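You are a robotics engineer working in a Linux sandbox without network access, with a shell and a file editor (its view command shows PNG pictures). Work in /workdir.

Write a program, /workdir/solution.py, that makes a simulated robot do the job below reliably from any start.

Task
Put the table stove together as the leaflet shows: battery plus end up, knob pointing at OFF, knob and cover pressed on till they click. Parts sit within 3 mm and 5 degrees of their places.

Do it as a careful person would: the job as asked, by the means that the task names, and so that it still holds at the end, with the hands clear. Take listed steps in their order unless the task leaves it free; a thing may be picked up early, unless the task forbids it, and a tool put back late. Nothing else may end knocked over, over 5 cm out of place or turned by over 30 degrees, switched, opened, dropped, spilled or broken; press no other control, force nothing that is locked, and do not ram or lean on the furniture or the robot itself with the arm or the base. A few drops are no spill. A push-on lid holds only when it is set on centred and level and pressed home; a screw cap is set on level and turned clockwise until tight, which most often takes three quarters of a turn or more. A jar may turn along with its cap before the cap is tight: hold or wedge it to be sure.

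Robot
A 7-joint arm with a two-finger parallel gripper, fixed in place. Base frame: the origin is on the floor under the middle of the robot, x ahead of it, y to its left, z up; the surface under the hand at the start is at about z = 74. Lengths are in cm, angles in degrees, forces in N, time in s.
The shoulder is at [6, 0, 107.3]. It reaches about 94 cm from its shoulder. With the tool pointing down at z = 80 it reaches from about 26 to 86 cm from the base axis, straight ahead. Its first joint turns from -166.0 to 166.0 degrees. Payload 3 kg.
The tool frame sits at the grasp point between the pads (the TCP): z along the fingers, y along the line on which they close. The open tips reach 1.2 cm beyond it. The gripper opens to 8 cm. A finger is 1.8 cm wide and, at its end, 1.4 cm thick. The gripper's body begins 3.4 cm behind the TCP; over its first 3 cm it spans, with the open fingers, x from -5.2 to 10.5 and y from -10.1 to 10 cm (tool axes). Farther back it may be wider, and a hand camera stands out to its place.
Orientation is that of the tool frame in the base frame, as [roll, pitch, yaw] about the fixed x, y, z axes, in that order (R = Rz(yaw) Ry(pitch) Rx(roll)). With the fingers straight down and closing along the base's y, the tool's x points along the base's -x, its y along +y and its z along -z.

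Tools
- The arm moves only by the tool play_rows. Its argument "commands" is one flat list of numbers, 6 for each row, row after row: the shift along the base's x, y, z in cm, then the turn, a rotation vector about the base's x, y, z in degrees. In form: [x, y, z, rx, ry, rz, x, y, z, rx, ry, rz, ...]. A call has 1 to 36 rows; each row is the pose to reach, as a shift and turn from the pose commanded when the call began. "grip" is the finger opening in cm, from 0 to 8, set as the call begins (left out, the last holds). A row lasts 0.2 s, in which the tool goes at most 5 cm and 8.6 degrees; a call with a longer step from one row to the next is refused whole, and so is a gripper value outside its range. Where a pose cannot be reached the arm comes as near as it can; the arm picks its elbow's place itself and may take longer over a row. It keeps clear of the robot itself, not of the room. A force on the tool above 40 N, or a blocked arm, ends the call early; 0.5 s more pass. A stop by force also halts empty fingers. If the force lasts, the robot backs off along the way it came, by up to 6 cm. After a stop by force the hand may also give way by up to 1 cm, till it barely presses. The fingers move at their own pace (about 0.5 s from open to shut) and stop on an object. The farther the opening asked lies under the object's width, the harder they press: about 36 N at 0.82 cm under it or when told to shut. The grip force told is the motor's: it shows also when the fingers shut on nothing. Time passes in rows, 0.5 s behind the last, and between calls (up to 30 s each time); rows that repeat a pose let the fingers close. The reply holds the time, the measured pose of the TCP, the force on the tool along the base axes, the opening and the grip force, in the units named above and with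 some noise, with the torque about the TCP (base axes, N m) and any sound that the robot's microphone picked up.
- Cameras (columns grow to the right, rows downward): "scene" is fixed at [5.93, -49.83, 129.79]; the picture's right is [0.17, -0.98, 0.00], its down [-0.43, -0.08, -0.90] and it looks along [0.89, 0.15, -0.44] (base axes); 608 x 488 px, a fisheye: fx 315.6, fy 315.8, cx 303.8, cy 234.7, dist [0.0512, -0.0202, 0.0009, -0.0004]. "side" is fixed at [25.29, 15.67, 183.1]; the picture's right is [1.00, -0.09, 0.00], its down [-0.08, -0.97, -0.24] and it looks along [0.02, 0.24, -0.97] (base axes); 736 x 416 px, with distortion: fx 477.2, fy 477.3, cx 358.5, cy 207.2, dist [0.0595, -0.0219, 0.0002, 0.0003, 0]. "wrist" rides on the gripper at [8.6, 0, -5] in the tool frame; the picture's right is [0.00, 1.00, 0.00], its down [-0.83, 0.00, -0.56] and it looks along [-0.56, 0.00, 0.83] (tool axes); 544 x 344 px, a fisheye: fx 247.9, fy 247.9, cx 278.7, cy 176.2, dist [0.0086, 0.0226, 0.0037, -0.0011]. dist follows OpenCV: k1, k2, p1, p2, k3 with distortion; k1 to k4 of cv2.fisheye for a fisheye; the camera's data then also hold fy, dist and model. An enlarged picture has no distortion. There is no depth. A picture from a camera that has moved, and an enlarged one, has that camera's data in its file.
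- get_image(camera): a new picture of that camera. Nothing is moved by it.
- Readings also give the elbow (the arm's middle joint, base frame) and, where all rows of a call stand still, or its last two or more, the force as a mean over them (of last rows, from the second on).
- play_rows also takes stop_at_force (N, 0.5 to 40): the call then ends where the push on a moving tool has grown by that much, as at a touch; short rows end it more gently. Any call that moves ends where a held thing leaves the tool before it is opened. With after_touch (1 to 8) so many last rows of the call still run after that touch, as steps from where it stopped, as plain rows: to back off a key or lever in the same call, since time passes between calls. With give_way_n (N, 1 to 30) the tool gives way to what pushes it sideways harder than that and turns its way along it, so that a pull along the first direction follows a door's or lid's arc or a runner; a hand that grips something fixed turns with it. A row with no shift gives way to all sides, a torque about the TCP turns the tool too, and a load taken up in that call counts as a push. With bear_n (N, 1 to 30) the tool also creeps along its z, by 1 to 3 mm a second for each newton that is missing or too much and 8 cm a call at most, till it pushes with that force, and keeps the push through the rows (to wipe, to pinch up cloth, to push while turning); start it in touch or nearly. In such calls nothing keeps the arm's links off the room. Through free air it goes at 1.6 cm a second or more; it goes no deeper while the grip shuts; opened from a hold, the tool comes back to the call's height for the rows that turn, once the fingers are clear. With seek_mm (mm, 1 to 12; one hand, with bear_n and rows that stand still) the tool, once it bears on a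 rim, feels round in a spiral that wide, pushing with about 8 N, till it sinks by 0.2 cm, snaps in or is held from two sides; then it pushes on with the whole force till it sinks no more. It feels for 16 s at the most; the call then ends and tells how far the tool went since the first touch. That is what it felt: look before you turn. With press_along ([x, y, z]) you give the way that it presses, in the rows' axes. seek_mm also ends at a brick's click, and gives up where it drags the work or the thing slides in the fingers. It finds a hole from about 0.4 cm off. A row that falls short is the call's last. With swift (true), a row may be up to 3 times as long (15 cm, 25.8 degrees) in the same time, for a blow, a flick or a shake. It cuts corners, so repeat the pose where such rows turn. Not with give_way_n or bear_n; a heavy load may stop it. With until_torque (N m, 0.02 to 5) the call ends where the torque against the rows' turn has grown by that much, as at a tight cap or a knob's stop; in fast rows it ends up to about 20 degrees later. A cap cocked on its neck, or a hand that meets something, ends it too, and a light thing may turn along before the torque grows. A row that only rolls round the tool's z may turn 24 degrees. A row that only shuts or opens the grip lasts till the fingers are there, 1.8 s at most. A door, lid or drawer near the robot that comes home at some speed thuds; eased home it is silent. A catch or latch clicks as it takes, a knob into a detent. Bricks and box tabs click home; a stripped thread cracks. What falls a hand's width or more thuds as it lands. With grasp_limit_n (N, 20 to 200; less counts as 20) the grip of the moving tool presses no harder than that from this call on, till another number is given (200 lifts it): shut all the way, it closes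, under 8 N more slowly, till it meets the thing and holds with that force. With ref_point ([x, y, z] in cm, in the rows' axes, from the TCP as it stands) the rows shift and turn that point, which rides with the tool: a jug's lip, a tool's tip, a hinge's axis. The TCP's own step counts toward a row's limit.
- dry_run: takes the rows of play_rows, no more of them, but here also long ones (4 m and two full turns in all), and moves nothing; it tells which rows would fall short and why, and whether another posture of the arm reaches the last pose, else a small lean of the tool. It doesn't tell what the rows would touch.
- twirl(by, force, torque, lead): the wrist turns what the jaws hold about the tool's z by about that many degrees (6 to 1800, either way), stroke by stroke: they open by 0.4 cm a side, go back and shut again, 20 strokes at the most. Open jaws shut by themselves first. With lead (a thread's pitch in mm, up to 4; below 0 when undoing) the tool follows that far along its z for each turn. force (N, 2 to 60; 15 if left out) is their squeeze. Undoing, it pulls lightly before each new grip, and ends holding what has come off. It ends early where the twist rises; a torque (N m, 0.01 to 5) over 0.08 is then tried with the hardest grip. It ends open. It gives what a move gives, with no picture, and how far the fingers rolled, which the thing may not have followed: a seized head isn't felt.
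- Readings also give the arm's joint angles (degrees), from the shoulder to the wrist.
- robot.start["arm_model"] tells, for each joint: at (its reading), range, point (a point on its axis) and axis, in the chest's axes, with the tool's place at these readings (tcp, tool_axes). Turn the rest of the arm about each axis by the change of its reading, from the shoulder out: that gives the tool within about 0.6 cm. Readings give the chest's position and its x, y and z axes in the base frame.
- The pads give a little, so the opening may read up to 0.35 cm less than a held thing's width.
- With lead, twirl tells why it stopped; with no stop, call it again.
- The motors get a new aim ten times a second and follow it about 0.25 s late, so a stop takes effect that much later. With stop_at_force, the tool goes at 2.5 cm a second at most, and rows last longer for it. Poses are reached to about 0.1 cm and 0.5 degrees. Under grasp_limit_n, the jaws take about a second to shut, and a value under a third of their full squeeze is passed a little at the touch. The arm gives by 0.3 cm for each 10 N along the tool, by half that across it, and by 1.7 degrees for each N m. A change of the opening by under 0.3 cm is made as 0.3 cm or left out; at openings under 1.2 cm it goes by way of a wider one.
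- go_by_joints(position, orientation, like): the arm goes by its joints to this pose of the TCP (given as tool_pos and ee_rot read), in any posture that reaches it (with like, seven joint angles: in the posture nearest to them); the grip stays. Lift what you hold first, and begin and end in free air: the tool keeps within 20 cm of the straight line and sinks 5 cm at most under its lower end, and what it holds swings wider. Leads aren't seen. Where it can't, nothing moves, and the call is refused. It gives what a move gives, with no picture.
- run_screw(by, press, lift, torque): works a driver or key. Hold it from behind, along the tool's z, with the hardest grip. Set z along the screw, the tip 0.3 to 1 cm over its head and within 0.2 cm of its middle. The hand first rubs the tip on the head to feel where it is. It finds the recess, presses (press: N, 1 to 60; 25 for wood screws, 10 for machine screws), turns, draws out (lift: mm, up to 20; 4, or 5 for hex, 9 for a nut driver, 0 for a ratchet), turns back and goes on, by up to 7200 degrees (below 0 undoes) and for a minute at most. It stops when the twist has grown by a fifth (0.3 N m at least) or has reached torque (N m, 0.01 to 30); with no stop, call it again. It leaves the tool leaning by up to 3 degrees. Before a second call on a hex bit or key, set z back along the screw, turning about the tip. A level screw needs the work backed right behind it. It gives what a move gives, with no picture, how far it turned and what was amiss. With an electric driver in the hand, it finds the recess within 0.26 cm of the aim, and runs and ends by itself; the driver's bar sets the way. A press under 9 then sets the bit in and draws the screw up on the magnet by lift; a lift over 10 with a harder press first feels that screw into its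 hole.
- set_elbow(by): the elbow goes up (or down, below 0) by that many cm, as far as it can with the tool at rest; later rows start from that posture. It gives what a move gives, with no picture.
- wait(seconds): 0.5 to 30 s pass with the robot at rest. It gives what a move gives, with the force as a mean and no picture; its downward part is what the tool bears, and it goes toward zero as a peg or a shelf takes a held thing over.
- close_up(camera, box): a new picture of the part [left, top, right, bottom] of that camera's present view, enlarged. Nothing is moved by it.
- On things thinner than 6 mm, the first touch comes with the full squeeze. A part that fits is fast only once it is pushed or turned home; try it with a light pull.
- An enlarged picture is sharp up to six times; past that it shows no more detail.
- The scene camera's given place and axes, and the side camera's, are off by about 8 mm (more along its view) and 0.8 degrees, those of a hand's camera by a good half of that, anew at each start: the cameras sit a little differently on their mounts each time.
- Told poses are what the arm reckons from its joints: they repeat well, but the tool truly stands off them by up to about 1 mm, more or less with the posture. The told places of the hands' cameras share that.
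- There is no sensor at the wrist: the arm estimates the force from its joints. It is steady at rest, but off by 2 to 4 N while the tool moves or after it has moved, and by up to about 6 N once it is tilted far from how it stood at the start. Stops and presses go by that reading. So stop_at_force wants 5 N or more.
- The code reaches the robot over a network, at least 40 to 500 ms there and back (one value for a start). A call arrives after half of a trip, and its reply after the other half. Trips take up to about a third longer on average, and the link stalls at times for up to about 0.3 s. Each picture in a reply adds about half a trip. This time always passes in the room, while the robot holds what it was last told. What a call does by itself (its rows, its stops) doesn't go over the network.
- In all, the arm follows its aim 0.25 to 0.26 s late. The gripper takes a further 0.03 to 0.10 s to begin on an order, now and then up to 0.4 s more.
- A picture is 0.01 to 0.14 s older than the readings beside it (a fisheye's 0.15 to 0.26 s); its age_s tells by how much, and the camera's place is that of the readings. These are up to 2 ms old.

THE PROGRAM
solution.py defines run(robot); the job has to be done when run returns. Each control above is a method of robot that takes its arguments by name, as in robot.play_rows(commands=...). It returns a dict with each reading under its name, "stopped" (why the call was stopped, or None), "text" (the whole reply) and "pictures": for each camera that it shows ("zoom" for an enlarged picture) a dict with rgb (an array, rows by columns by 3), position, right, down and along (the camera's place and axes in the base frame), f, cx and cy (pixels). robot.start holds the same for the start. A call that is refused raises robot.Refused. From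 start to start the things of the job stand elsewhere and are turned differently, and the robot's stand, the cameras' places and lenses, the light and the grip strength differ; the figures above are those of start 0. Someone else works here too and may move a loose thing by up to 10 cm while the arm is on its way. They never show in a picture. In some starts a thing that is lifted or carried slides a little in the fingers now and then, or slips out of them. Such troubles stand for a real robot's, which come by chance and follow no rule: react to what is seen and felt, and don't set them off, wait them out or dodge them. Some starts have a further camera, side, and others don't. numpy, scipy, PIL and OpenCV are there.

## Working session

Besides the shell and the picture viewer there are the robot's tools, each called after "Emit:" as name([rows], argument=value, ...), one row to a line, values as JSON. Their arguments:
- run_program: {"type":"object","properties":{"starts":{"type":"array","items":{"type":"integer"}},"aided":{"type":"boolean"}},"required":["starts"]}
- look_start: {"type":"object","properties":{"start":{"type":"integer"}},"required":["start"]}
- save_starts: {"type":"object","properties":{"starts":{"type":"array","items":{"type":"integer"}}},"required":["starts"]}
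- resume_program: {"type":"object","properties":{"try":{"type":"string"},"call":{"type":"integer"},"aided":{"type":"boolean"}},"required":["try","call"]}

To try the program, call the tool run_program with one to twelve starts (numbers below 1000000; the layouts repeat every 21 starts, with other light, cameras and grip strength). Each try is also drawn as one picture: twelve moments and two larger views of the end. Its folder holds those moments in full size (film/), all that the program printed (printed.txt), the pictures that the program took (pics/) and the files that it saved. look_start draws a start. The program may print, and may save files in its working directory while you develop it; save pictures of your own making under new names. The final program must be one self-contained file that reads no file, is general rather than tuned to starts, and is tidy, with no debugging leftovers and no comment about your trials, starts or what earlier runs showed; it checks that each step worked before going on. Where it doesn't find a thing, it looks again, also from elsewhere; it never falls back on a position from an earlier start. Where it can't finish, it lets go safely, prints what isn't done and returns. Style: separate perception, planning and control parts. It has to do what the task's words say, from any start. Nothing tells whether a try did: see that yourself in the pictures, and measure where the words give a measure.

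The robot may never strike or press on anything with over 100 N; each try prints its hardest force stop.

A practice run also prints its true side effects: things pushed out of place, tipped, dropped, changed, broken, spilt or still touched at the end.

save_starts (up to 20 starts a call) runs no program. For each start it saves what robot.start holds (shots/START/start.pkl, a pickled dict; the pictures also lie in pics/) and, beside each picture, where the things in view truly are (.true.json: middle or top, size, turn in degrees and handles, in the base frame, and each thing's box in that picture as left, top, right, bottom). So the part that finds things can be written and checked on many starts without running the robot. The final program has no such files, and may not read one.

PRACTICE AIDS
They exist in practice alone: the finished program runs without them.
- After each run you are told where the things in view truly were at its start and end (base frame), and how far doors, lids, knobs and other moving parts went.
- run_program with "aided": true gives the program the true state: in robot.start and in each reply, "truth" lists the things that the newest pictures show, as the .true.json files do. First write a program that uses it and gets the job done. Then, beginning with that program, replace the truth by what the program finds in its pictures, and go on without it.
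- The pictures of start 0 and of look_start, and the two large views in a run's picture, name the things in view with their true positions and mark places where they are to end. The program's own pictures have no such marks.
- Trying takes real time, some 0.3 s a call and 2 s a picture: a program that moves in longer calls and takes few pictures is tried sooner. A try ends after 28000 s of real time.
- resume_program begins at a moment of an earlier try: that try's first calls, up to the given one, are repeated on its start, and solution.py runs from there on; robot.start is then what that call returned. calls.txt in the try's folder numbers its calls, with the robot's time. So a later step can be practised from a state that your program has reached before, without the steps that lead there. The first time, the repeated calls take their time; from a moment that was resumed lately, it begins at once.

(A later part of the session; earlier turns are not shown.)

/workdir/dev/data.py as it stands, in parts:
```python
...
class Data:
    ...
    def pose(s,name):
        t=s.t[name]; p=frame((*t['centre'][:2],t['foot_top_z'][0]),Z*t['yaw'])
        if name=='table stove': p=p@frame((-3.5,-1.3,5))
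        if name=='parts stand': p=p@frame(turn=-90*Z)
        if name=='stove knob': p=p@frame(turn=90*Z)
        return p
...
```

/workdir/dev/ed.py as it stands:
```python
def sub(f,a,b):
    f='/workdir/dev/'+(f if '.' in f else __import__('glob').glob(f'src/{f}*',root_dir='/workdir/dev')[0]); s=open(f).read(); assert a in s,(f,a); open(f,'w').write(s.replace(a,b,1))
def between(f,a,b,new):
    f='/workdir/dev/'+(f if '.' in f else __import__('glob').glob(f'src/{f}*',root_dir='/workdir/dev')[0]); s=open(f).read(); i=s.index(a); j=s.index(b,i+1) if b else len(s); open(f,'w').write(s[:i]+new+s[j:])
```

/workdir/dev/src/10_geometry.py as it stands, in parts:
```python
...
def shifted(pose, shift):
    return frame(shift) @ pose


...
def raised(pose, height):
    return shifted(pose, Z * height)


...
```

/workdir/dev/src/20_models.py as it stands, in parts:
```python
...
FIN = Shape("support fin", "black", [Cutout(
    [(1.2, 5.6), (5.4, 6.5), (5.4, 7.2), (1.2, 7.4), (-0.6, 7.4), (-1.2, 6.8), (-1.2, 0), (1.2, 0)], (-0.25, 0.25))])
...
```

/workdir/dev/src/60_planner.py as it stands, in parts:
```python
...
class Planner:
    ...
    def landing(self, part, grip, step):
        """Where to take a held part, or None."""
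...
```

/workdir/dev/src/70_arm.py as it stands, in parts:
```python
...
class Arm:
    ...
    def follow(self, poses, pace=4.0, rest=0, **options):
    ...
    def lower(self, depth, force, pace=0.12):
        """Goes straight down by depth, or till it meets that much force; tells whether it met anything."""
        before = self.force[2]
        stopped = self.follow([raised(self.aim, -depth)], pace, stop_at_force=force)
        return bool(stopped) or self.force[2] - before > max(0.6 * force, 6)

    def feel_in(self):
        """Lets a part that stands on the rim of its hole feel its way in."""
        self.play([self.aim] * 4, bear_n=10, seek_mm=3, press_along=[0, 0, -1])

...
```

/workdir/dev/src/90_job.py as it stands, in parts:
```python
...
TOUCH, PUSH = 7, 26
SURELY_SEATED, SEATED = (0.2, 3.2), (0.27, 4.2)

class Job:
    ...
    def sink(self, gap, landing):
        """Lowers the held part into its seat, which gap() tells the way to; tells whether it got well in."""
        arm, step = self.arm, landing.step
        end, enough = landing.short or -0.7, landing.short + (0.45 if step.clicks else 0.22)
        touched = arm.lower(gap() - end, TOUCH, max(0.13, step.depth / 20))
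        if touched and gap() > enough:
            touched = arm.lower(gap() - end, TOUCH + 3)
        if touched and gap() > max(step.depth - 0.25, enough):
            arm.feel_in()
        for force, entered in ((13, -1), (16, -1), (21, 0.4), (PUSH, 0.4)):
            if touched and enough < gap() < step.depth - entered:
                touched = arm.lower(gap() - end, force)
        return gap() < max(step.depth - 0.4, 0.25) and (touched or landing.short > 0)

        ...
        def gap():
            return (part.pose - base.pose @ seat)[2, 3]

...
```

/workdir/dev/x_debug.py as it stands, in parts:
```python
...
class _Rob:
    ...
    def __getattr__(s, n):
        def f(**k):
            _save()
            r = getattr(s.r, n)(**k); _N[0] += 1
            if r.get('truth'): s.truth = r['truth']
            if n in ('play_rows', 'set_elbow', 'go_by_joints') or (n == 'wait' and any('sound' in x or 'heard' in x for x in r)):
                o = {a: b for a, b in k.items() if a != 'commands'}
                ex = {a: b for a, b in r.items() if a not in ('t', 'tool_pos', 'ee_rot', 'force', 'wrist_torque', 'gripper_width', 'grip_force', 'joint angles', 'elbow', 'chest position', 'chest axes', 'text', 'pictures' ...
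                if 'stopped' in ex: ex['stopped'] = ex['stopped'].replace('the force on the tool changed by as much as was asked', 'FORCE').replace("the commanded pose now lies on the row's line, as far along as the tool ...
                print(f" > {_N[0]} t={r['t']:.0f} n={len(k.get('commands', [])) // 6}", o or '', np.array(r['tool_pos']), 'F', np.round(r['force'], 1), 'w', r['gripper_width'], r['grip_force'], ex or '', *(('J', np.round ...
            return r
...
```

```bash
cd /workdir/dev; python - <<'E'
from ed import *
sub('90','''        if touched and gap() > max(step.depth - 0.25, enough):
            arm.feel_in()
''','''        rim, above = max(step.depth - 0.25, enough), raised(arm.aim, 0.45)
        for beside in BESIDE_A_SLOT if step.shape is FIN else ():
            if touched and gap() > rim:
                way = [raised(arm.aim, 0.45), shifted(above, landing.pose[:3, :2] @ beside)]
                arm.follow(way, 0.5, rest=2)
                touched = arm.lower(gap() - end, TOUCH + 1)
        if touched and gap() > rim:
            arm.feel_in()
''')
sub('90','''SURELY_SEATED, SEATED''','''BESIDE_A_SLOT = [(0, 0.14), (0, -0.14), (0.14, 0), (-0.14, 0), (0, 0.28), (0, -0.28), (0, 0)]
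SURELY_SEATED, SEATED''')
E
echo "_RESUME = ('037_start52', 456, 2)" > x_opt.py; cd ..; dev/build.sh dev/x_debug.py dev/x_opt.py; cat dev/build.sh; grep -n "40 N\|above\|blocked" runs/037_start57/trace.txt | cut -c1-300; tail -5 runs/037_start57/printed.txt | cut -c1-400
```

```text
2530 solution.py
#!/bin/bash
# usage: build.sh [extra files]; concatenates the sources
cd /workdir; cat dev/src/*.py "$@" > solution.py; python -c "import ast;ast.parse(open('solution.py').read())" && wc -l solution.py
107: > 176 t=323 n=12 {'stop_at_force': 7} [29.6  44.78 81.22] F [ 0.7 -1.5 -0.4] w 0.23 31.9 {'stopped': 'row 8: the force on the tool passed its limit at 40 N (the readings are from after the stop); the commanded pose is now the measured one', 'stops so far': '1, the hardest at 40 N'}
108: > 177 t=324 n=2  [29.61 44.79 81.22] F [ 0.9 -1.4 -0.6] w 0.23 31.9 {'stops so far': '1, the hardest at 40 N'}
109: > 178 t=326 n=4 {'grip': 1.5} [29.61 44.79 81.23] F [ 0.5 -1.5  0.5] w 1.52 0.0 {'stops so far': '1, the hardest at 40 N'}
110: > 179 t=329 n=11  [29.55 44.85 89.22] F [0.4 0.3 0.1] w 1.52 0.0 {'stops so far': '1, the hardest at 40 N'}
114: > 183 t=336 n=17  [ 4.01 60.05 83.43] F [ 1.  -0.3  0.3] w 1.52 0.0 {'stops so far': '1, the hardest at 40 N'} J [ 64  33  28 115 -24  38   3]
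115: > 184 t=338 n=4 {'grip': 7.6} [ 4.01 60.05 83.43] F [ 0.9 -0.4  0.4] w 7.64 0.0 {'stops so far': '1, the hardest at 40 N'} J [ 64  33  28 115 -24  38   3]
117: > 189 t=345 n=20 {'stop_at_force': 8} [ 4.11 59.98 75.49] F [-0.2 -0.9  1.1] w 7.64 0.0 {'stops so far': '1, the hardest at 40 N'}
119: > 192 t=348 n=4 {'grip': 0} [ 4.12 59.98 75.49] F [ 0.1 -0.8  1. ] w 5.73 31.9 {'stops so far': '1, the hardest at 40 N'}
120: > 193 t=351 n=7  [ 4.12 59.98 77.25] F [ 0.1 -0.7  0. ] w 5.73 32.0 {'stops so far': '1, the hardest at 40 N'}
123: > 196 t=371 n=22 {'stop_at_force': 10} [34.92 39.88 87.33] F [ 0.7  0.2 -1.1] w 5.73 32.2 {'stops so far': '1, the hardest at 40 N'}
127: > 205 t=378 n=7 {'stop_at_force': 8} [34.96 39.87 85.92] F [-0.5 -0.4  0.3] w 5.73 32.1 {'stops so far': '1, the hardest at 40 N'}
131: > 211 t=384 n=5 {'stop_at_force': 8} [34.96 39.87 85.91] F [-0.6 -0.4  0.3] w 5.73 32.2 {'stops so far': '1, the hardest at 40 N'}
132: > 212 t=388 n=19 {'stop_at_force': 7} [34.98 39.94 84.3 ] F [-0.2 -0.4  2.8] w 5.73 31.9 {'stopped': 'row 17: FORCE; LINE', 'stops so far': '1, the hardest at 40 N'}
133: > 213 t=389 n=2  [34.98 39.93 84.3 ] F [0.2 0.2 1.4] w 5.73 31.7 {'stops so far': '1, the hardest at 40 N'}
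134: > 214 t=391 n=4 {'grip': 6.73} [34.98 39.89 84.29] F [-0.4 -0.9  0.9] w 6.75 0.1 {'stops so far': '1, the hardest at 40 N'}
135: > 215 t=394 n=11  [35.   39.89 92.29] F [ 0.   0.  -0.9] w 6.75 0.0 {'stops so far': '1, the hardest at 40 N'} J [ 29   4  25 138  -2  38 -19]
139: > 219 t=402 n=22  [71.11  8.91 85.02] F [ 0.3 -0.8  0.1] w 6.75 0.1 {'stops so far': '1, the hardest at 40 N'}
140: > 220 t=403 n=3  [71.16  8.93 85.05] F [ 1.1 -0.8 -0.3] w 6.75 0.1 {'stops so far': '1, the hardest at 40 N'}
141: > 221 t=404 n=4 {'grip': 4.2} [71.16  8.93 85.05] F [ 1.  -0.6 -0.3] w 4.13 0.0 {'stops so far': '1, the hardest at 40 N'}
143: > 226 t=412 n=20 {'stop_at_force': 8} [71.08  8.97 76.6 ] F [ 1.3 -0.9  1.2] w 4.13 0.0 {'stops so far': '1, the hardest at 40 N'}
145: > 229 t=415 n=4 {'grip': 0} [71.08  8.97 76.6 ] F [ 1.4 -1.   1.2] w 2.26 31.7 {'stops so far': '1, the hardest at 40 N'}
146: > 230 t=418 n=7  [71.06  8.98 78.36] F [-0.6 -1.  -1.6] w 2.26 31.9 {'stops so far': '1, the hardest at 40 N'}
149: > 233 t=440 n=22 {'stop_at_force': 10} [36.   37.72 88.31] F [-0.8  0.2  1.5] w 2.26 32.3 {'stops so far': '1, the hardest at 40 N'}
150: > 234 t=442 n=4 {'stop_at_force': 10} [34.88 39.77 88.38] F [ 0.2 -1.4  1.2] w 2.26 31.7 {'stops so far': '1, the hardest at 40 N'}
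154: > 240 t=448 n=7 {'stop_at_force': 8} [34.91 39.76 87.06] F [ 0.3 -0.1  0.3] w 2.26 32.1 {'stops so far': '1, the hardest at 40 N'}
158: > 249 t=455 n=5 {'stop_at_force': 8} [34.91 39.76 87.06] F [ 0.3 -0.2  0.3] w 2.26 32.3 {'stops so far': '1, the hardest at 40 N'}
159: > 250 t=459 n=18 {'stop_at_force': 7} [35.01 39.86 86.02] F [ 0.8 -1.4  1. ] w 2.26 31.8 {'stopped': 'row 13: FORCE; LINE', 'stops so far': '1, the hardest at 40 N'}
160: > 251 t=460 n=11 {'stop_at_force': 10} [35.01 39.83 85.95] F [-0.7 -1.8  3.6] w 2.26 32.1 {'stopped': 'row 5: FORCE; LINE', 'stops so far': '1, the hardest at 40 N'}
161: > 252 t=464 n=11 {'stop_at_force': 13} [34.96 39.82 85.42] F [1.3 1.7 1.6] w 2.26 32.1 {'stopped': 'row 11: FORCE; LINE', 'stops so far': '1, the hardest at 40 N'}
162: > 253 t=465 n=2  [34.96 39.82 85.42] F [1.  1.4 1.2] w 2.26 31.9 {'stops so far': '1, the hardest at 40 N'}
163: > 254 t=466 n=4 {'grip': 3.26} [34.94 39.76 85.38] F [ 0.7 -0.6 -0.3] w 3.28 0.2 {'stops so far': '1, the hardest at 40 N'}
164: > 255 t=469 n=11  [34.93 39.79 93.39] F [-1.  -2.5  0.6] w 3.28 0.0 {'stops so far': '1, the hardest at 40 N'} J [ 28   3  26 138  -2  39 -19]
167: > 259 t=473 n=5  [34.93 39.79 93.38] F [-1.1 -2.6  0.6] w 3.28 0.0 {'stops so far': '1, the hardest at 40 N'} J [ 28   3  26 138  -2  39 -19]
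168: > 260 t=475 n=4 {'grip': 8} [34.93 39.79 93.38] F [-1.1 -2.5  0.6] w 8.0 0.1 {'stops so far': '1, the hardest at 40 N'} J [ 28   3  26 138  -2  39 -19]
169: > 261 t=478 n=8  [35.68 40.81 92.34] F [-0.6 -1.9  0.4] w 8.0 0.0 {'stops so far': '1, the hardest at 40 N'}
170: > 266 t=485 n=18  [36.07 39.28 92.33] F [-0.4 -1.   0.3] w 8.0 0.0 {'stops so far': '1, the hardest at 40 N'}
173: > 269 t=492 n=21  [34.93 39.82 94.33] F [-0.5 -2.  -0.1] w 8.0 0.0 {'stops so far': '1, the hardest at 40 N'} J [ 28   2  26 138  -1  41 -20]
175: > 273 t=496 n=4 {'grip': 0} [34.93 39.82 94.33] F [-0.6 -2.1 -0.1] w 0.0 24.8 {'stops so far': '1, the hardest at 40 N'} J [ 28   2  26 138  -1  41 -20]
176: > 274 t=501 n=19 {'stop_at_force': 8} [34.95 39.79 87.17] F [ 0.6 -0.5  0.9] w 0.0 24.9 {'stops so far': '1, the hardest at 40 N'}
177: > 275 t=503 n=11 {'stop_at_force': 7} [34.97 39.85 86.64] F [-0.5 -1.7  1.6] w 0.0 24.8 {'stopped': 'row 9: FORCE; LINE', 'stops so far': '1, the hardest at 40 N'}
178: > 276 t=508 n=22 {'stop_at_force': 26} [35.   39.93 86.43] F [-1.8 -4.6 24.7] w 0.0 24.9 {'stops so far': '1, the hardest at 40 N'}
179: > 277 t=510 n=4 {'stop_at_force': 26} [35.03 39.96 86.42] F [-3.5 -6.3 32.4] w 0.0 24.9 {'stops so far': '1, the hardest at 40 N'}
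180: > 278 t=513 n=11  [34.92 39.81 93.09] F [ 0.9 -1.3  0.4] w 0.0 24.8 {'stops so far': '1, the hardest at 40 N'} J [ 28   3  26 138  -2  39 -19]
181: > 279 t=515 n=4 {'grip': 8} [34.92 39.81 93.09] F [ 0.8 -1.3  0.5] w 8.0 0.1 {'stops so far': '1, the hardest at 40 N'} J [ 28   3  26 138  -2  39 -19]
182: > 280 t=518 n=8  [35.73 40.84 92.38] F [-0.2 -1.7  1. ] w 8.0 0.1 {'stops so far': '1, the hardest at 40 N'}
183: > 285 t=525 n=18  [36.04 39.35 92.4 ] F [-0.2 -0.6  0. ] w 8.0 0.0 {'stops so far': '1, the hardest at 40 N'}
187: > 288 t=533 n=22  [52.41 32.41 89.72] F [ 0.1 -1.  -0.2] w 8.0 0.0 {'stops so far': '1, the hardest at 40 N'}
188: > 289 t=536 n=12  [59.43 29.53 89.76] F [ 1.2 -2.4  0.8] w 8.0 0.1 {'stops so far': '1, the hardest at 40 N'} J [  3  26  27 113 -17  44 -90]
189: > 290 t=538 n=4 {'grip': 8.0} [59.43 29.53 89.76] F [ 1.2 -2.4  0.8] w 8.0 0.0 {'stops so far': '1, the hardest at 40 N'} J [  3  26  27 113 -17  44 -90]
191: > 295 t=546 n=20 {'stop_at_force': 8} [59.38 29.51 81.78] F [ 1.3 -2.8  0.3] w 8.0 0.1 {'stops so far': '1, the hardest at 40 N'}
193: > 298 t=549 n=4 {'grip': 0} [59.38 29.51 81.78] F [ 1.3 -2.9  0.3] w 6.55 31.7 {'stops so far': '1, the hardest at 40 N'}
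194: > 299 t=551 n=7  [59.38 29.49 83.56] F [-0.4 -2.4  0.3] w 6.55 31.8 {'stops so far': '1, the hardest at 40 N'}
197: > 302 t=566 n=16 {'stop_at_force': 10} [42.54 39.78 89.36] F [-1.4 -1.   0.4] w 6.55 32.0 {'stops so far': '1, the hardest at 40 N'} J [ 22  16  25 129 -10  37 -35]
201: > 308 t=572 n=7 {'stop_at_force': 8} [42.46 39.62 87.94] F [ 1.3 -3.2  0.7] w 6.55 32.2 {'stops so far': '1, the hardest at 40 N'}
205: > 314 t=578 n=5 {'stop_at_force': 8} [42.47 39.62 87.94] F [ 1.3 -3.1  0.8] w 6.55 31.8 {'stops so far': '1, the hardest at 40 N'}
206: > 315 t=582 n=22 {'stop_at_force': 7} [42.4  39.68 85.8 ] F [ 0.4 -1.3  0.9] w 6.55 32.3 {'stopped': 'row 22: FORCE; LINE', 'stops so far': '1, the hardest at 40 N'}
207: > 316 t=584 n=2  [42.4  39.63 85.8 ] F [0.7 0.  0.1] w 6.55 32.0 {'stops so far': '1, the hardest at 40 N'}
208: > 317 t=585 n=4 {'grip': 7.55} [42.4  39.63 85.8 ] F [ 1.  -2.1  0.2] w 7.57 0.0 {'stops so far': '1, the hardest at 40 N'}
209: > 318 t=588 n=11  [42.37 39.63 93.79] F [ 0.9 -1.  -1.8] w 7.57 0.0 {'stops so far': '1, the hardest at 40 N'} J [ 20  10  27 129  -6  42 -38]
210: > 319 t=591 n=8  [43.93 38.85 96.99] F [ 1.  -0.1  1.5] w 7.57 0.1 {'stops so far': '1, the hardest at 40 N'} J [ 22  10  27 122 -16  56 -48]
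211: > 322 t=597 n=18  [42.78 39.32 96.93] F [ 0.3 -2.   1.4] w 7.57 0.1 {'stops so far': '1, the hardest at 40 N'}
215: > 327 t=605 n=16  [62.56 25.71 89.71] F [-1.3 -0.3 -1. ] w 7.57 0.1 {'stops so far': '1, the hardest at 40 N'}
216: > 328 t=607 n=4 {'grip': 8.0} [62.55 25.71 89.71] F [-1.3 -0.1 -1. ] w 7.96 0.0 {'stops so far': '1, the hardest at 40 N'}
218: > 333 t=615 n=20 {'stop_at_force': 8} [62.62 25.64 81.76] F [-1.1 -0.5  0. ] w 7.96 0.0 {'stops so far': '1, the hardest at 40 N'}
220: > 336 t=618 n=4 {'grip': 0} [62.63 25.63 81.76] F [ 0.  -2.4  0.5] w 6.55 32.1 {'stops so far': '1, the hardest at 40 N'}
221: > 337 t=620 n=7  [62.6  25.61 83.51] F [-0.9 -1.6 -0.1] w 6.55 31.8 {'stops so far': '1, the hardest at 40 N'}
224: > 340 t=639 n=21 {'stop_at_force': 10} [34.88 47.38 89.31] F [ 0.8 -0.2 -0.8] w 6.55 31.6 {'stops so far': '1, the hardest at 40 N'}
228: > 346 t=645 n=7 {'stop_at_force': 8} [34.92 47.34 87.79] F [ 0.5 -2.3 -0.3] w 6.55 32.1 {'stops so far': '1, the hardest at 40 N'}
232: > 352 t=651 n=5 {'stop_at_force': 8} [34.93 47.34 87.77] F [ 0.5 -2.3 -0.4] w 6.55 31.2 {'stops so far': '1, the hardest at 40 N'}
233: > 353 t=655 n=21 {'stop_at_force': 7} [34.96 47.35 85.73] F [ 0.7 -2.   1.8] w 6.55 31.9 {'stopped': 'row 20: FORCE; LINE', 'stops so far': '1, the hardest at 40 N'}
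234: > 354 t=656 n=2  [34.96 47.35 85.73] F [ 0.9 -1.8  1.3] w 6.55 31.8 {'stops so far': '1, the hardest at 40 N'}
235: > 355 t=658 n=4 {'grip': 7.55} [34.96 47.35 85.73] F [ 0.4 -2.   2. ] w 7.57 0.0 {'stops so far': '1, the hardest at 40 N'}
236: > 356 t=661 n=11  [34.89 47.33 93.72] F [ 0.2 -0.3  1.2] w 7.57 0.0 {'stops so far': '1, the hardest at 40 N'}
237: > 357 t=665 n=14  [34.55 47.69 96.96] F [ 0.8 -1.5  0.8] w 7.57 0.0 {'stops so far': '1, the hardest at 40 N'} J [ 35  15  25 115  -7  62   5]
238: > 360 t=671 n=18  [34.13 48.89 96.93] F [ 0.5 -0.5  0.5] w 7.57 0.0 {'stops so far': '1, the hardest at 40 N'}
242: > 363 t=679 n=22  [65.81 21.86 89.73] F [ 1.5 -0.5  1.4] w 7.57 0.0 {'stops so far': '1, the hardest at 40 N'}
243: > 364 t=680 n=4 {'grip': 8.0} [65.82 21.86 89.73] F [ 1.4 -0.5  1.5] w 7.96 0.1 {'stops so far': '1, the hardest at 40 N'}
245: > 369 t=688 n=20 {'stop_at_force': 8} [65.74 21.84 81.7 ] F [ 0.5 -1.  -0.3] w 7.96 0.0 {'stops so far': '1, the hardest at 40 N'}
247: > 372 t=691 n=4 {'grip': 0} [65.75 21.84 81.71] F [ 0.6 -0.8 -0.4] w 6.59 31.9 {'stops so far': '1, the hardest at 40 N'}
248: > 373 t=693 n=7  [65.73 21.81 83.57] F [ 0.4 -1.8 -0.5] w 6.59 31.7 {'stops so far': '1, the hardest at 40 N'}
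251: > 376 t=711 n=22 {'stop_at_force': 10} [32.9  34.05 90.35] F [ 1.1 -2.4 -0.8] w 6.59 31.5 {'stops so far': '1, the hardest at 40 N'}
252: > 377 t=716 n=10 {'stop_at_force': 10} [27.44 39.75 89.19] F [ 1.2 -0.7  0.1] w 6.59 31.7 {'stops so far': '1, the hardest at 40 N'} J [ 34   2  28 147  -2  30 -26]
256: > 383 t=722 n=7 {'stop_at_force': 8} [27.45 39.76 87.83] F [ 0.7 -1.4  0.5] w 6.59 31.7 {'stops so far': '1, the hardest at 40 N'} J [ 34   5  27 147  -4  28 -25]
260: > 389 t=728 n=5 {'stop_at_force': 8} [27.45 39.76 87.83] F [ 0.7 -1.6  0.6] w 6.59 32.4 {'stops so far': '1, the hardest at 40 N'} J [ 34   5  27 147  -4  28 -25]
261: > 390 t=730 n=21 {'stop_at_force': 7} [27.51 39.79 86.99] F [-0.2 -0.9 -1.3] w 6.59 32.0 {'stopped': 'row 9: FORCE; LINE', 'stops so far': '1, the hardest at 40 N'} J [ 34   6  27 147  -5  27 -24]
262: > 391 t=734 n=16 {'stop_at_force': 10} [27.49 39.78 85.69] F [-1.1 -1.9  2.5] w 6.59 31.9 {'stopped': 'row 15: FORCE; LINE', 'stops so far': '1, the hardest at 40 N'} J [ 34   9  26 147  -8  25 -22]
263: > 392 t=735 n=2  [27.49 39.79 85.69] F [-1.2 -2.2  1.3] w 6.59 31.6 {'stops so far': '1, the hardest at 40 N'} J [ 34   9  26 147  -8  25 -22]
264: > 393 t=736 n=4 {'grip': 7.59} [27.49 39.79 85.69] F [-1.  -2.2  1.1] w 7.57 0.1 {'stops so far': '1, the hardest at 40 N'} J [ 34   9  26 147  -8  25 -22]
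265: > 394 t=739 n=11  [27.46 39.76 93.68] F [ 0.1 -1.1  1.4] w 7.57 0.1 {'stops so far': '1, the hardest at 40 N'} J [ 34  -5  28 146   4  38 -31]
266: > 395 t=742 n=9  [25.84 39.02 97.  ] F [0.2 0.2 0.5] w 7.57 0.0 {'stops so far': '1, the hardest at 40 N'} J [ 33  -6  30 139   4  56  -3]
267: > 400 t=750 n=18  [25.4  40.12 96.98] F [-0.3 -2.   0.4] w 7.57 0.1 {'stops so far': '1, the hardest at 40 N'} J [ 29  -9  32 143  20  48  64]
271: > 405 t=759 n=22  [51.84 26.71 89.84] F [ 1.4 -0.6  0.1] w 7.57 0.1 {'stops so far': '1, the hardest at 40 N'}
272: > 406 t=762 n=16  [69.01 18.01 89.83] F [ 0.2 -2.9  0.9] w 7.57 0.0 {'stops so far': '1, the hardest at 40 N'}
273: > 407 t=764 n=4 {'grip': 8.0} [69.   18.01 89.84] F [ 0.1 -2.8  0.8] w 8.0 0.0 {'stops so far': '1, the hardest at 40 N'}
275: > 412 t=772 n=20 {'stop_at_force': 8} [68.96 18.   81.91] F [ 1.4 -1.9  1.1] w 8.0 0.0 {'stops so far': '1, the hardest at 40 N'}
277: > 415 t=775 n=4 {'grip': 0} [68.96 18.   81.91] F [ 1.5 -1.9  1.1] w 6.55 32.4 {'stops so far': '1, the hardest at 40 N'}
278: > 416 t=777 n=7  [68.96 17.96 83.68] F [ 1.1 -1.1 -0.4] w 6.55 31.9 {'stops so far': '1, the hardest at 40 N'}
281: > 419 t=792 n=22 {'stop_at_force': 10} [43.33 28.81 88.71] F [ 1.  -2.2  0. ] w 6.55 31.8 {'stops so far': '1, the hardest at 40 N'}
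282: > 420 t=797 n=10 {'stop_at_force': 10} [34.76 32.32 89.43] F [ 0.5 -1.8 -0.7] w 6.55 32.1 {'stops so far': '1, the hardest at 40 N'}
286: > 426 t=803 n=7 {'stop_at_force': 8} [34.74 32.41 87.98] F [-0.9 -2.9 -0.4] w 6.55 31.8 {'stops so far': '1, the hardest at 40 N'}
290: > 432 t=809 n=5 {'stop_at_force': 8} [34.74 32.41 87.98] F [-0.9 -2.9 -0.3] w 6.55 32.6 {'stops so far': '1, the hardest at 40 N'}
291: > 433 t=813 n=21 {'stop_at_force': 7} [34.79 32.41 85.88] F [-0.5 -2.1  0.6] w 6.55 31.6 {'stopped': 'row 18: FORCE; LINE', 'stops so far': '1, the hardest at 40 N'}
292: > 434 t=814 n=2  [34.79 32.41 85.88] F [-0.5 -2.   0.8] w 6.55 31.8 {'stops so far': '1, the hardest at 40 N'}
293: > 435 t=816 n=4 {'grip': 7.55} [34.78 32.4  85.88] F [-0.7 -2.   0.8] w 7.57 0.0 {'stops so far': '1, the hardest at 40 N'}
294: > 436 t=819 n=11  [34.71 32.42 93.93] F [-0.1 -0.2 -0.8] w 7.57 0.0 {'stops so far': '1, the hardest at 40 N'}
295: > 437 t=822 n=13  [34.2  30.49 96.91] F [-0.5  0.1  0.8] w 7.57 0.1 {'stops so far': '1, the hardest at 40 N'}
296: > 440 t=828 n=18  [35.48 30.47 96.97] F [ 1.1 -2.6  0.6] w 7.57 0.0 {'stops so far': '1, the hardest at 40 N'}
300: > 443 t=835 n=16  [13.14 42.81 89.29] F [ 0.9 -0.9  0.3] w 7.57 0.0 {'stops so far': '1, the hardest at 40 N'} J [ 46   4  36 143  -9  44 -17]
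301: > 444 t=837 n=4 {'grip': 5.1} [13.15 42.81 89.29] F [ 0.8 -1.   0.2] w 5.03 0.2 {'stops so far': '1, the hardest at 40 N'} J [ 46   4  36 143  -9  43 -17]
303: > 449 t=845 n=22 {'stop_at_force': 8} [13.21 42.84 79.93] F [ 1.9 -1.8  0.2] w 5.03 0.0 {'stops so far': '1, the hardest at 40 N'} J [ 50  20  28 142 -27  32  -4]
305: > 452 t=848 n=4 {'grip': 0} [13.21 42.84 79.93] F [ 1.6 -2.2  0.4] w 3.24 32.5 {'stops so far': '1, the hardest at 40 N'} J [ 50  20  28 142 -27  32  -4]
306: > 453 t=850 n=7  [13.18 42.83 81.72] F [ 1.2 -1.1 -1.7] w 3.24 31.7 {'stops so far': '1, the hardest at 40 N'} J [ 48  17  30 142 -23  34  -6]
309: > 456 t=872 n=22 {'stop_at_force': 10} [45.69 46.92 90.19] F [ 0.  -1.2 -2.7] w 3.24 31.8 {'stops so far': '1, the hardest at 40 N'}
310: > 457 t=880 n=8 {'stop_at_force': 10} [49.39 33.44 93.33] F [-0.9 -1.   1.5] w 3.24 32.2 {'stops so far': '1, the hardest at 40 N'}
314: > 463 t=889 n=18 {'stop_at_force': 8} [49.44 33.41 86.77] F [ 0.   0.1 -0.7] w 3.24 31.8 {'stops so far': '1, the hardest at 40 N'}
318: > 469 t=894 n=5 {'stop_at_force': 8} [49.44 33.41 86.78] F [-0.1  0.  -0.6] w 3.24 32.1 {'stops so far': '1, the hardest at 40 N'}
319: > 470 t=898 n=19 {'stop_at_force': 7} [49.38 33.44 81.83] F [ 0.  -2.  -0.4] w 3.24 32.0 {'stops so far': '1, the hardest at 40 N'}
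320: > 471 t=900 n=2  [49.37 33.44 81.83] F [ 0.  -2.1 -0.3] w 3.24 31.7 {'stops so far': '1, the hardest at 40 N'}
321: > 472 t=901 n=4 {'grip': 4.24} [49.37 33.44 81.84] F [ 0.  -2.   0.6] w 4.21 0.1 {'stops so far': '1, the hardest at 40 N'}
322: > 473 t=904 n=11  [49.3  33.48 89.85] F [-1.  -1.9 -0.3] w 4.21 0.1 {'stops so far': '1, the hardest at 40 N'}
326: > 477 t=912 n=22  [49.66 11.97 84.14] F [ 0.6  0.6 -0.1] w 4.21 0.0 {'stops so far': '1, the hardest at 40 N'}
327: > 478 t=913 n=1  [49.65 11.97 84.13] F [0.6 0.6 0. ] w 4.21 0.0 {'stops so far': '1, the hardest at 40 N'}
328: > 479 t=914 n=4 {'grip': 6.8} [49.65 11.97 84.13] F [ 0.6  0.5 -0.1] w 6.83 0.0 {'stops so far': '1, the hardest at 40 N'}
330: > 484 t=922 n=20 {'stop_at_force': 8} [49.67 12.   76.13] F [ 1.1 -1.1 -0.2] w 6.83 0.1 {'stops so far': '1, the hardest at 40 N'}
332: > 487 t=926 n=4 {'grip': 0} [49.67 12.   76.13] F [ 1.2 -1.  -0.2] w 4.99 32.4 {'stops so far': '1, the hardest at 40 N'}
333: > 488 t=928 n=7  [49.63 12.   77.9 ] F [ 0.6 -1.4 -0.2] w 4.99 32.2 {'stops so far': '1, the hardest at 40 N'}
336: > 491 t=943 n=19 {'stop_at_force': 10} [49.42 33.47 85.11] F [ 0.7 -0.9  0.4] w 4.99 31.8 {'stops so far': '1, the hardest at 40 N'}
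340: > 500 t=951 n=9 {'stop_at_force': 8} [49.42 33.45 83.04] F [-0.6 -2.   0.8] w 4.99 31.8 {'stops so far': '1, the hardest at 40 N'}
344: > 506 t=957 n=5 {'stop_at_force': 8} [49.42 33.45 83.04] F [-0.6 -1.9  0.9] w 4.99 32.5 {'stops so far': '1, the hardest at 40 N'}
345: > 507 t=961 n=20 {'stop_at_force': 7} [49.41 33.5  81.31] F [ 0.8 -1.8  1. ] w 4.99 32.2 {'stopped': 'row 17: FORCE; LINE', 'stops so far': '1, the hardest at 40 N'}
346: > 508 t=966 n=22 {'stop_at_force': 26} [49.39 33.47 81.17] F [-0.4 -2.3  1.5] w 4.99 31.7 {'stopped': 'row 20: FORCE; LINE', 'heard': 'snap', 'stops so far': '1, the hardest at 40 N'}
347: > 509 t=967 n=2  [49.39 33.47 81.17] F [-0.1 -2.2  0.4] w 4.99 32.2 {'stops so far': '1, the hardest at 40 N'}
348: > 510 t=969 n=4 {'grip': 5.99} [49.39 33.47 81.17] F [ 0.1 -1.9  0.4] w 6.01 0.0 {'stops so far': '1, the hardest at 40 N'}
349: > 511 t=972 n=11  [49.4  33.46 89.13] F [-2.4 -0.4  0.3] w 6.01 0.1 {'stops so far': '1, the hardest at 40 N'} J [ 11  17  26 128 -12  38 -43]
353: > 515 t=984 n=22  [42.24 14.67 83.74] F [-0.4 -0.8 -0.2] w 6.01 0.1 {'stops so far': '1, the hardest at 40 N'}
354: > 516 t=985 n=1  [42.24 14.68 83.73] F [-0.4 -0.7 -0.1] w 6.01 0.0 {'stops so far': '1, the hardest at 40 N'}
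355: > 517 t=986 n=4 {'grip': 5.800003943955532} [42.24 14.68 83.73] F [-0.5 -0.7 -0.1] w 5.69 0.1 {'stops so far': '1, the hardest at 40 N'}
357: > 522 t=994 n=20 {'stop_at_force': 8} [42.22 14.66 75.75] F [-0.7 -0.7  1.1] w 5.69 0.0 {'stops so far': '1, the hardest at 40 N'}
359: > 525 t=997 n=4 {'grip': 0} [42.22 14.66 75.74] F [-0.6 -0.8  1.1] w 4.17 32.5 {'stops so far': '1, the hardest at 40 N'}
360: > 526 t=999 n=7  [42.24 14.69 77.49] F [-3.4 -0.6  0. ] w 4.17 31.6 {'stops so far': '1, the hardest at 40 N'}
363: > 529 t=1013 n=14 {'stop_at_force': 10} [41.08 25.23 83.74] F [-1.3 -1.3 -1.7] w 4.17 32.0 {'stops so far': '1, the hardest at 40 N'}
367: > 539 t=1022 n=7 {'stop_at_force': 8} [41.09 25.35 82.45] F [-0.9 -0.9  1.6] w 4.17 32.0 {'stops so far': '1, the hardest at 40 N'}
371: > 545 t=1027 n=5 {'stop_at_force': 8} [41.1  25.35 82.45] F [-0.9 -0.9  1.6] w 4.17 32.5 {'stops so far': '1, the hardest at 40 N'}
372: > 546 t=1030 n=18 {'stop_at_force': 7} [41.13 25.36 81.08] F [-0.9 -1.2  0.5] w 4.17 32.1 {'stopped': 'row 14: FORCE; LINE', 'stops so far': '1, the hardest at 40 N'}
373: > 547 t=1034 n=22 {'stop_at_force': 26} [41.11 25.35 80.96] F [-1.5 -1.2 -0.1] w 4.17 32.2 {'stopped': 'row 15: FORCE; LINE', 'heard': 'snap', 'stops so far': '1, the hardest at 40 N'}
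374: > 548 t=1035 n=2  [41.11 25.35 80.96] F [-1.1 -1.7  0.1] w 4.17 31.6 {'stops so far': '1, the hardest at 40 N'}
375: > 549 t=1037 n=4 {'grip': 5.17} [41.11 25.35 80.96] F [-1.4 -1.8 -0.1] w 5.19 0.0 {'stops so far': '1, the hardest at 40 N'}
376: > 550 t=1040 n=11  [41.1  25.32 88.92] F [-1.3 -1.3 -0.5] w 5.19 0.1 {'stops so far': '1, the hardest at 40 N'}
379: > 554 t=1044 n=5  [41.19 25.33 89.44] F [ 0.2 -0.9 -0.6] w 5.19 0.0 {'stops so far': '1, the hardest at 40 N'}
380: > 555 t=1046 n=4 {'grip': 8} [41.18 25.33 89.44] F [ 0.2 -0.9 -0.6] w 7.96 0.1 {'stops so far': '1, the hardest at 40 N'}
381: > 556 t=1051 n=22  [ 33.12  37.6  101.16] F [ 0.3 -2.   2.6] w 7.96 0.0 {'stops so far': '1, the hardest at 40 N'} J [ 23  -6  30 132   3  63  -2]
382: > 557 t=1052 n=1  [ 33.13  37.6  101.15] F [ 0.3 -2.   2.7] w 7.96 0.1 {'stops so far': '1, the hardest at 40 N'} J [ 23  -6  30 132   3  63  -2]
383: > 560 t=1058 n=18  [ 36.82  37.91 101.2 ] F [ 1.3 -0.6  0.9] w 7.96 0.0 {'stops so far': '1, the hardest at 40 N'} J [ 26  -6  28 134  -9  53 -75]
390: > 565 t=1064 n=4  [ 36.82  37.91 101.2 ] F [ 1.2 -0.6  0.8] w 7.96 0.1 {'stops so far': '1, the hardest at 40 N'} J [ 26  -6  28 134  -9  53 -75]
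391: > 566 t=1068 n=18  [ 31.79  30.55 112.02] F [ 0.6 -0.4  1.5] w 7.96 0.0 {'stops so far': '1, the hardest at 40 N'} J [ 19 -32  26 139  14  70 -13]
The stove is put together.
VERDICT ok
real 1165s cpu 106s
```

```bash
cd /workdir/dev; sed -i "s/456, 2/466, 2/" x_opt.py; sed -i "s/466, 2/464, 2/" x_opt.py; cd ..; dev/build.sh dev/x_debug.py dev/x_opt.py; tail -1 solution.py
```

```text
2530 solution.py
_RESUME = ('037_start52', 464, 2)
```

```bash
cd /workdir; sed -i "s/and 'stopped in' not in a}/and 'stopped in' not in a and 'so far' not in a}/" dev/x_debug.py; dev/build.sh dev/x_debug.py dev/x_opt.py; grep -H "passed its limit" runs/0[23]*/trace.txt | cut -c1-190 | head -20; sed -n 100,106p runs/037_start57/trace.txt | cut -c1-170
```

```text
2530 solution.py
runs/037_start57/trace.txt: > 176 t=323 n=12 {'stop_at_force': 7} [29.6  44.78 81.22] F [ 0.7 -1.5 -0.4] w 0.23 31.9 {'stopped': 'row 8: the force on the tool passed its limit at 40 N (the r
  L 168 look_in_hand drip pan 0.80 [0.01 0.01 0.02] [-0.2  0.   0. ] err [0.02 0.   0.11] yaw -109.0 tilt 0 0.3
  L 168 look_in_hand drip pan 0.80 [0.01 0.01 0.02] [-0.2  0.   0. ] err [0.01 0.   0.11] yaw -109.0 tilt 0 0.3
 > 169 t=315 n=16 {'stop_at_force': 8} [29.59 44.79 82.06] F [ 0.6 -2.2 -0.2] w 0.23 31.8 
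  L 172 fit_base stove 0.74 [-0.02  0.01 -0.01] [ 0. -0. -0.] err [ 0.   -0.01  0.09] yaw -45.0 tilt 0 0.1
  L 174 look_in_hand drip pan 0.76 [ 0.    0.   -0.01] [ 0. -0.  0.] err [ 0.02 -0.02  0.06] yaw -109.0 tilt 0 0.2
  L 174 look_in_hand drip pan 0.77 [ 0.    0.   -0.01] [-0.  -0.1  0. ] err [ 0.01 -0.02  0.06] yaw -109.0 tilt 0 0.2
 > 175 t=321 n=5 {'stop_at_force': 8} [29.59 44.79 82.02] F [ 0.8 -2.4  0.4] w 0.23 32.2 
```

Emit:
resume_program(try="037_start52", call=464, aided=true)

```text
start 52: the program ran to its end; ended at 2102 s after 405 calls; force stops 0; side effects: none; picture: runs/038_start52/film.png
truly, at the start (base frame, cm): table stove middle [38.0, 38.0, 77.5], turned -45.0 degrees; igniter middle [40.1, 14.5, 76.2], turned 56.0 degrees; flame probe middle [47.4, 19.1, 76.4], turned -148.0 degrees; burner head middle [11.9, 43.7, 76.3], turned 78.0 degrees; flame ring middle [18.0, 50.9, 74.7], turned 109.0 degrees; centre cap middle [58.6, 23.7, 76.2], turned 22.0 degrees; drip pan middle [20.1, 71.1, 75.0], turned 129.0 degrees; support fin middle [61.9, 29.6, 78.7], turned 42.0 degrees; support fin middle [65.3, 25.9, 78.7], turned 42.0 degrees; support fin middle [68.6, 22.2, 78.7], turned 42.0 degrees; support fin middle [72.0, 18.5, 78.7], turned 42.0 degrees; battery middle [25.8, 58.5, 77.1], turned 117.0 degrees; battery cover middle [61.0, 7.8, 75.4], turned 46.0 degrees; stove knob middle [34.9, 16.9, 75.4], turned 102.0 degrees
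truly, at the end (base frame, cm): table stove middle [38.0, 38.0, 77.5], turned -45.0 degrees; igniter middle [35.7, 43.2, 81.6], turned 146.0 degrees; flame probe middle [38.2, 40.7, 81.8], turned 92.0 degrees; burner head middle [34.7, 39.5, 81.7], turned 3.0 degrees; flame ring middle [34.6, 39.5, 83.4], turned 19.0 degrees; centre cap middle [34.7, 39.6, 84.0], turned 81.0 degrees; drip pan middle [34.7, 39.6, 80.0], turned 84.0 degrees; support fin middle [42.1, 39.6, 82.7], turned 0.0 degrees; support fin middle [34.6, 47.1, 82.7], turned 90.0 degrees; support fin middle [27.1, 39.6, 82.7], turned 180.0 degrees; support fin middle [34.6, 32.1, 82.7], turned -90.0 degrees; battery middle [25.8, 58.5, 77.1], turned 117.0 degrees; battery cover middle [61.0, 7.8, 75.4], turned 46.0 degrees; stove knob middle [34.9, 16.9, 75.4], turned 102.0 degrees
The stove is put together.
VERDICT ['battery 34.39 0', 'battery cover 28.53 0', 'knob 11.38 33']
real 1381s cpu 403s
```

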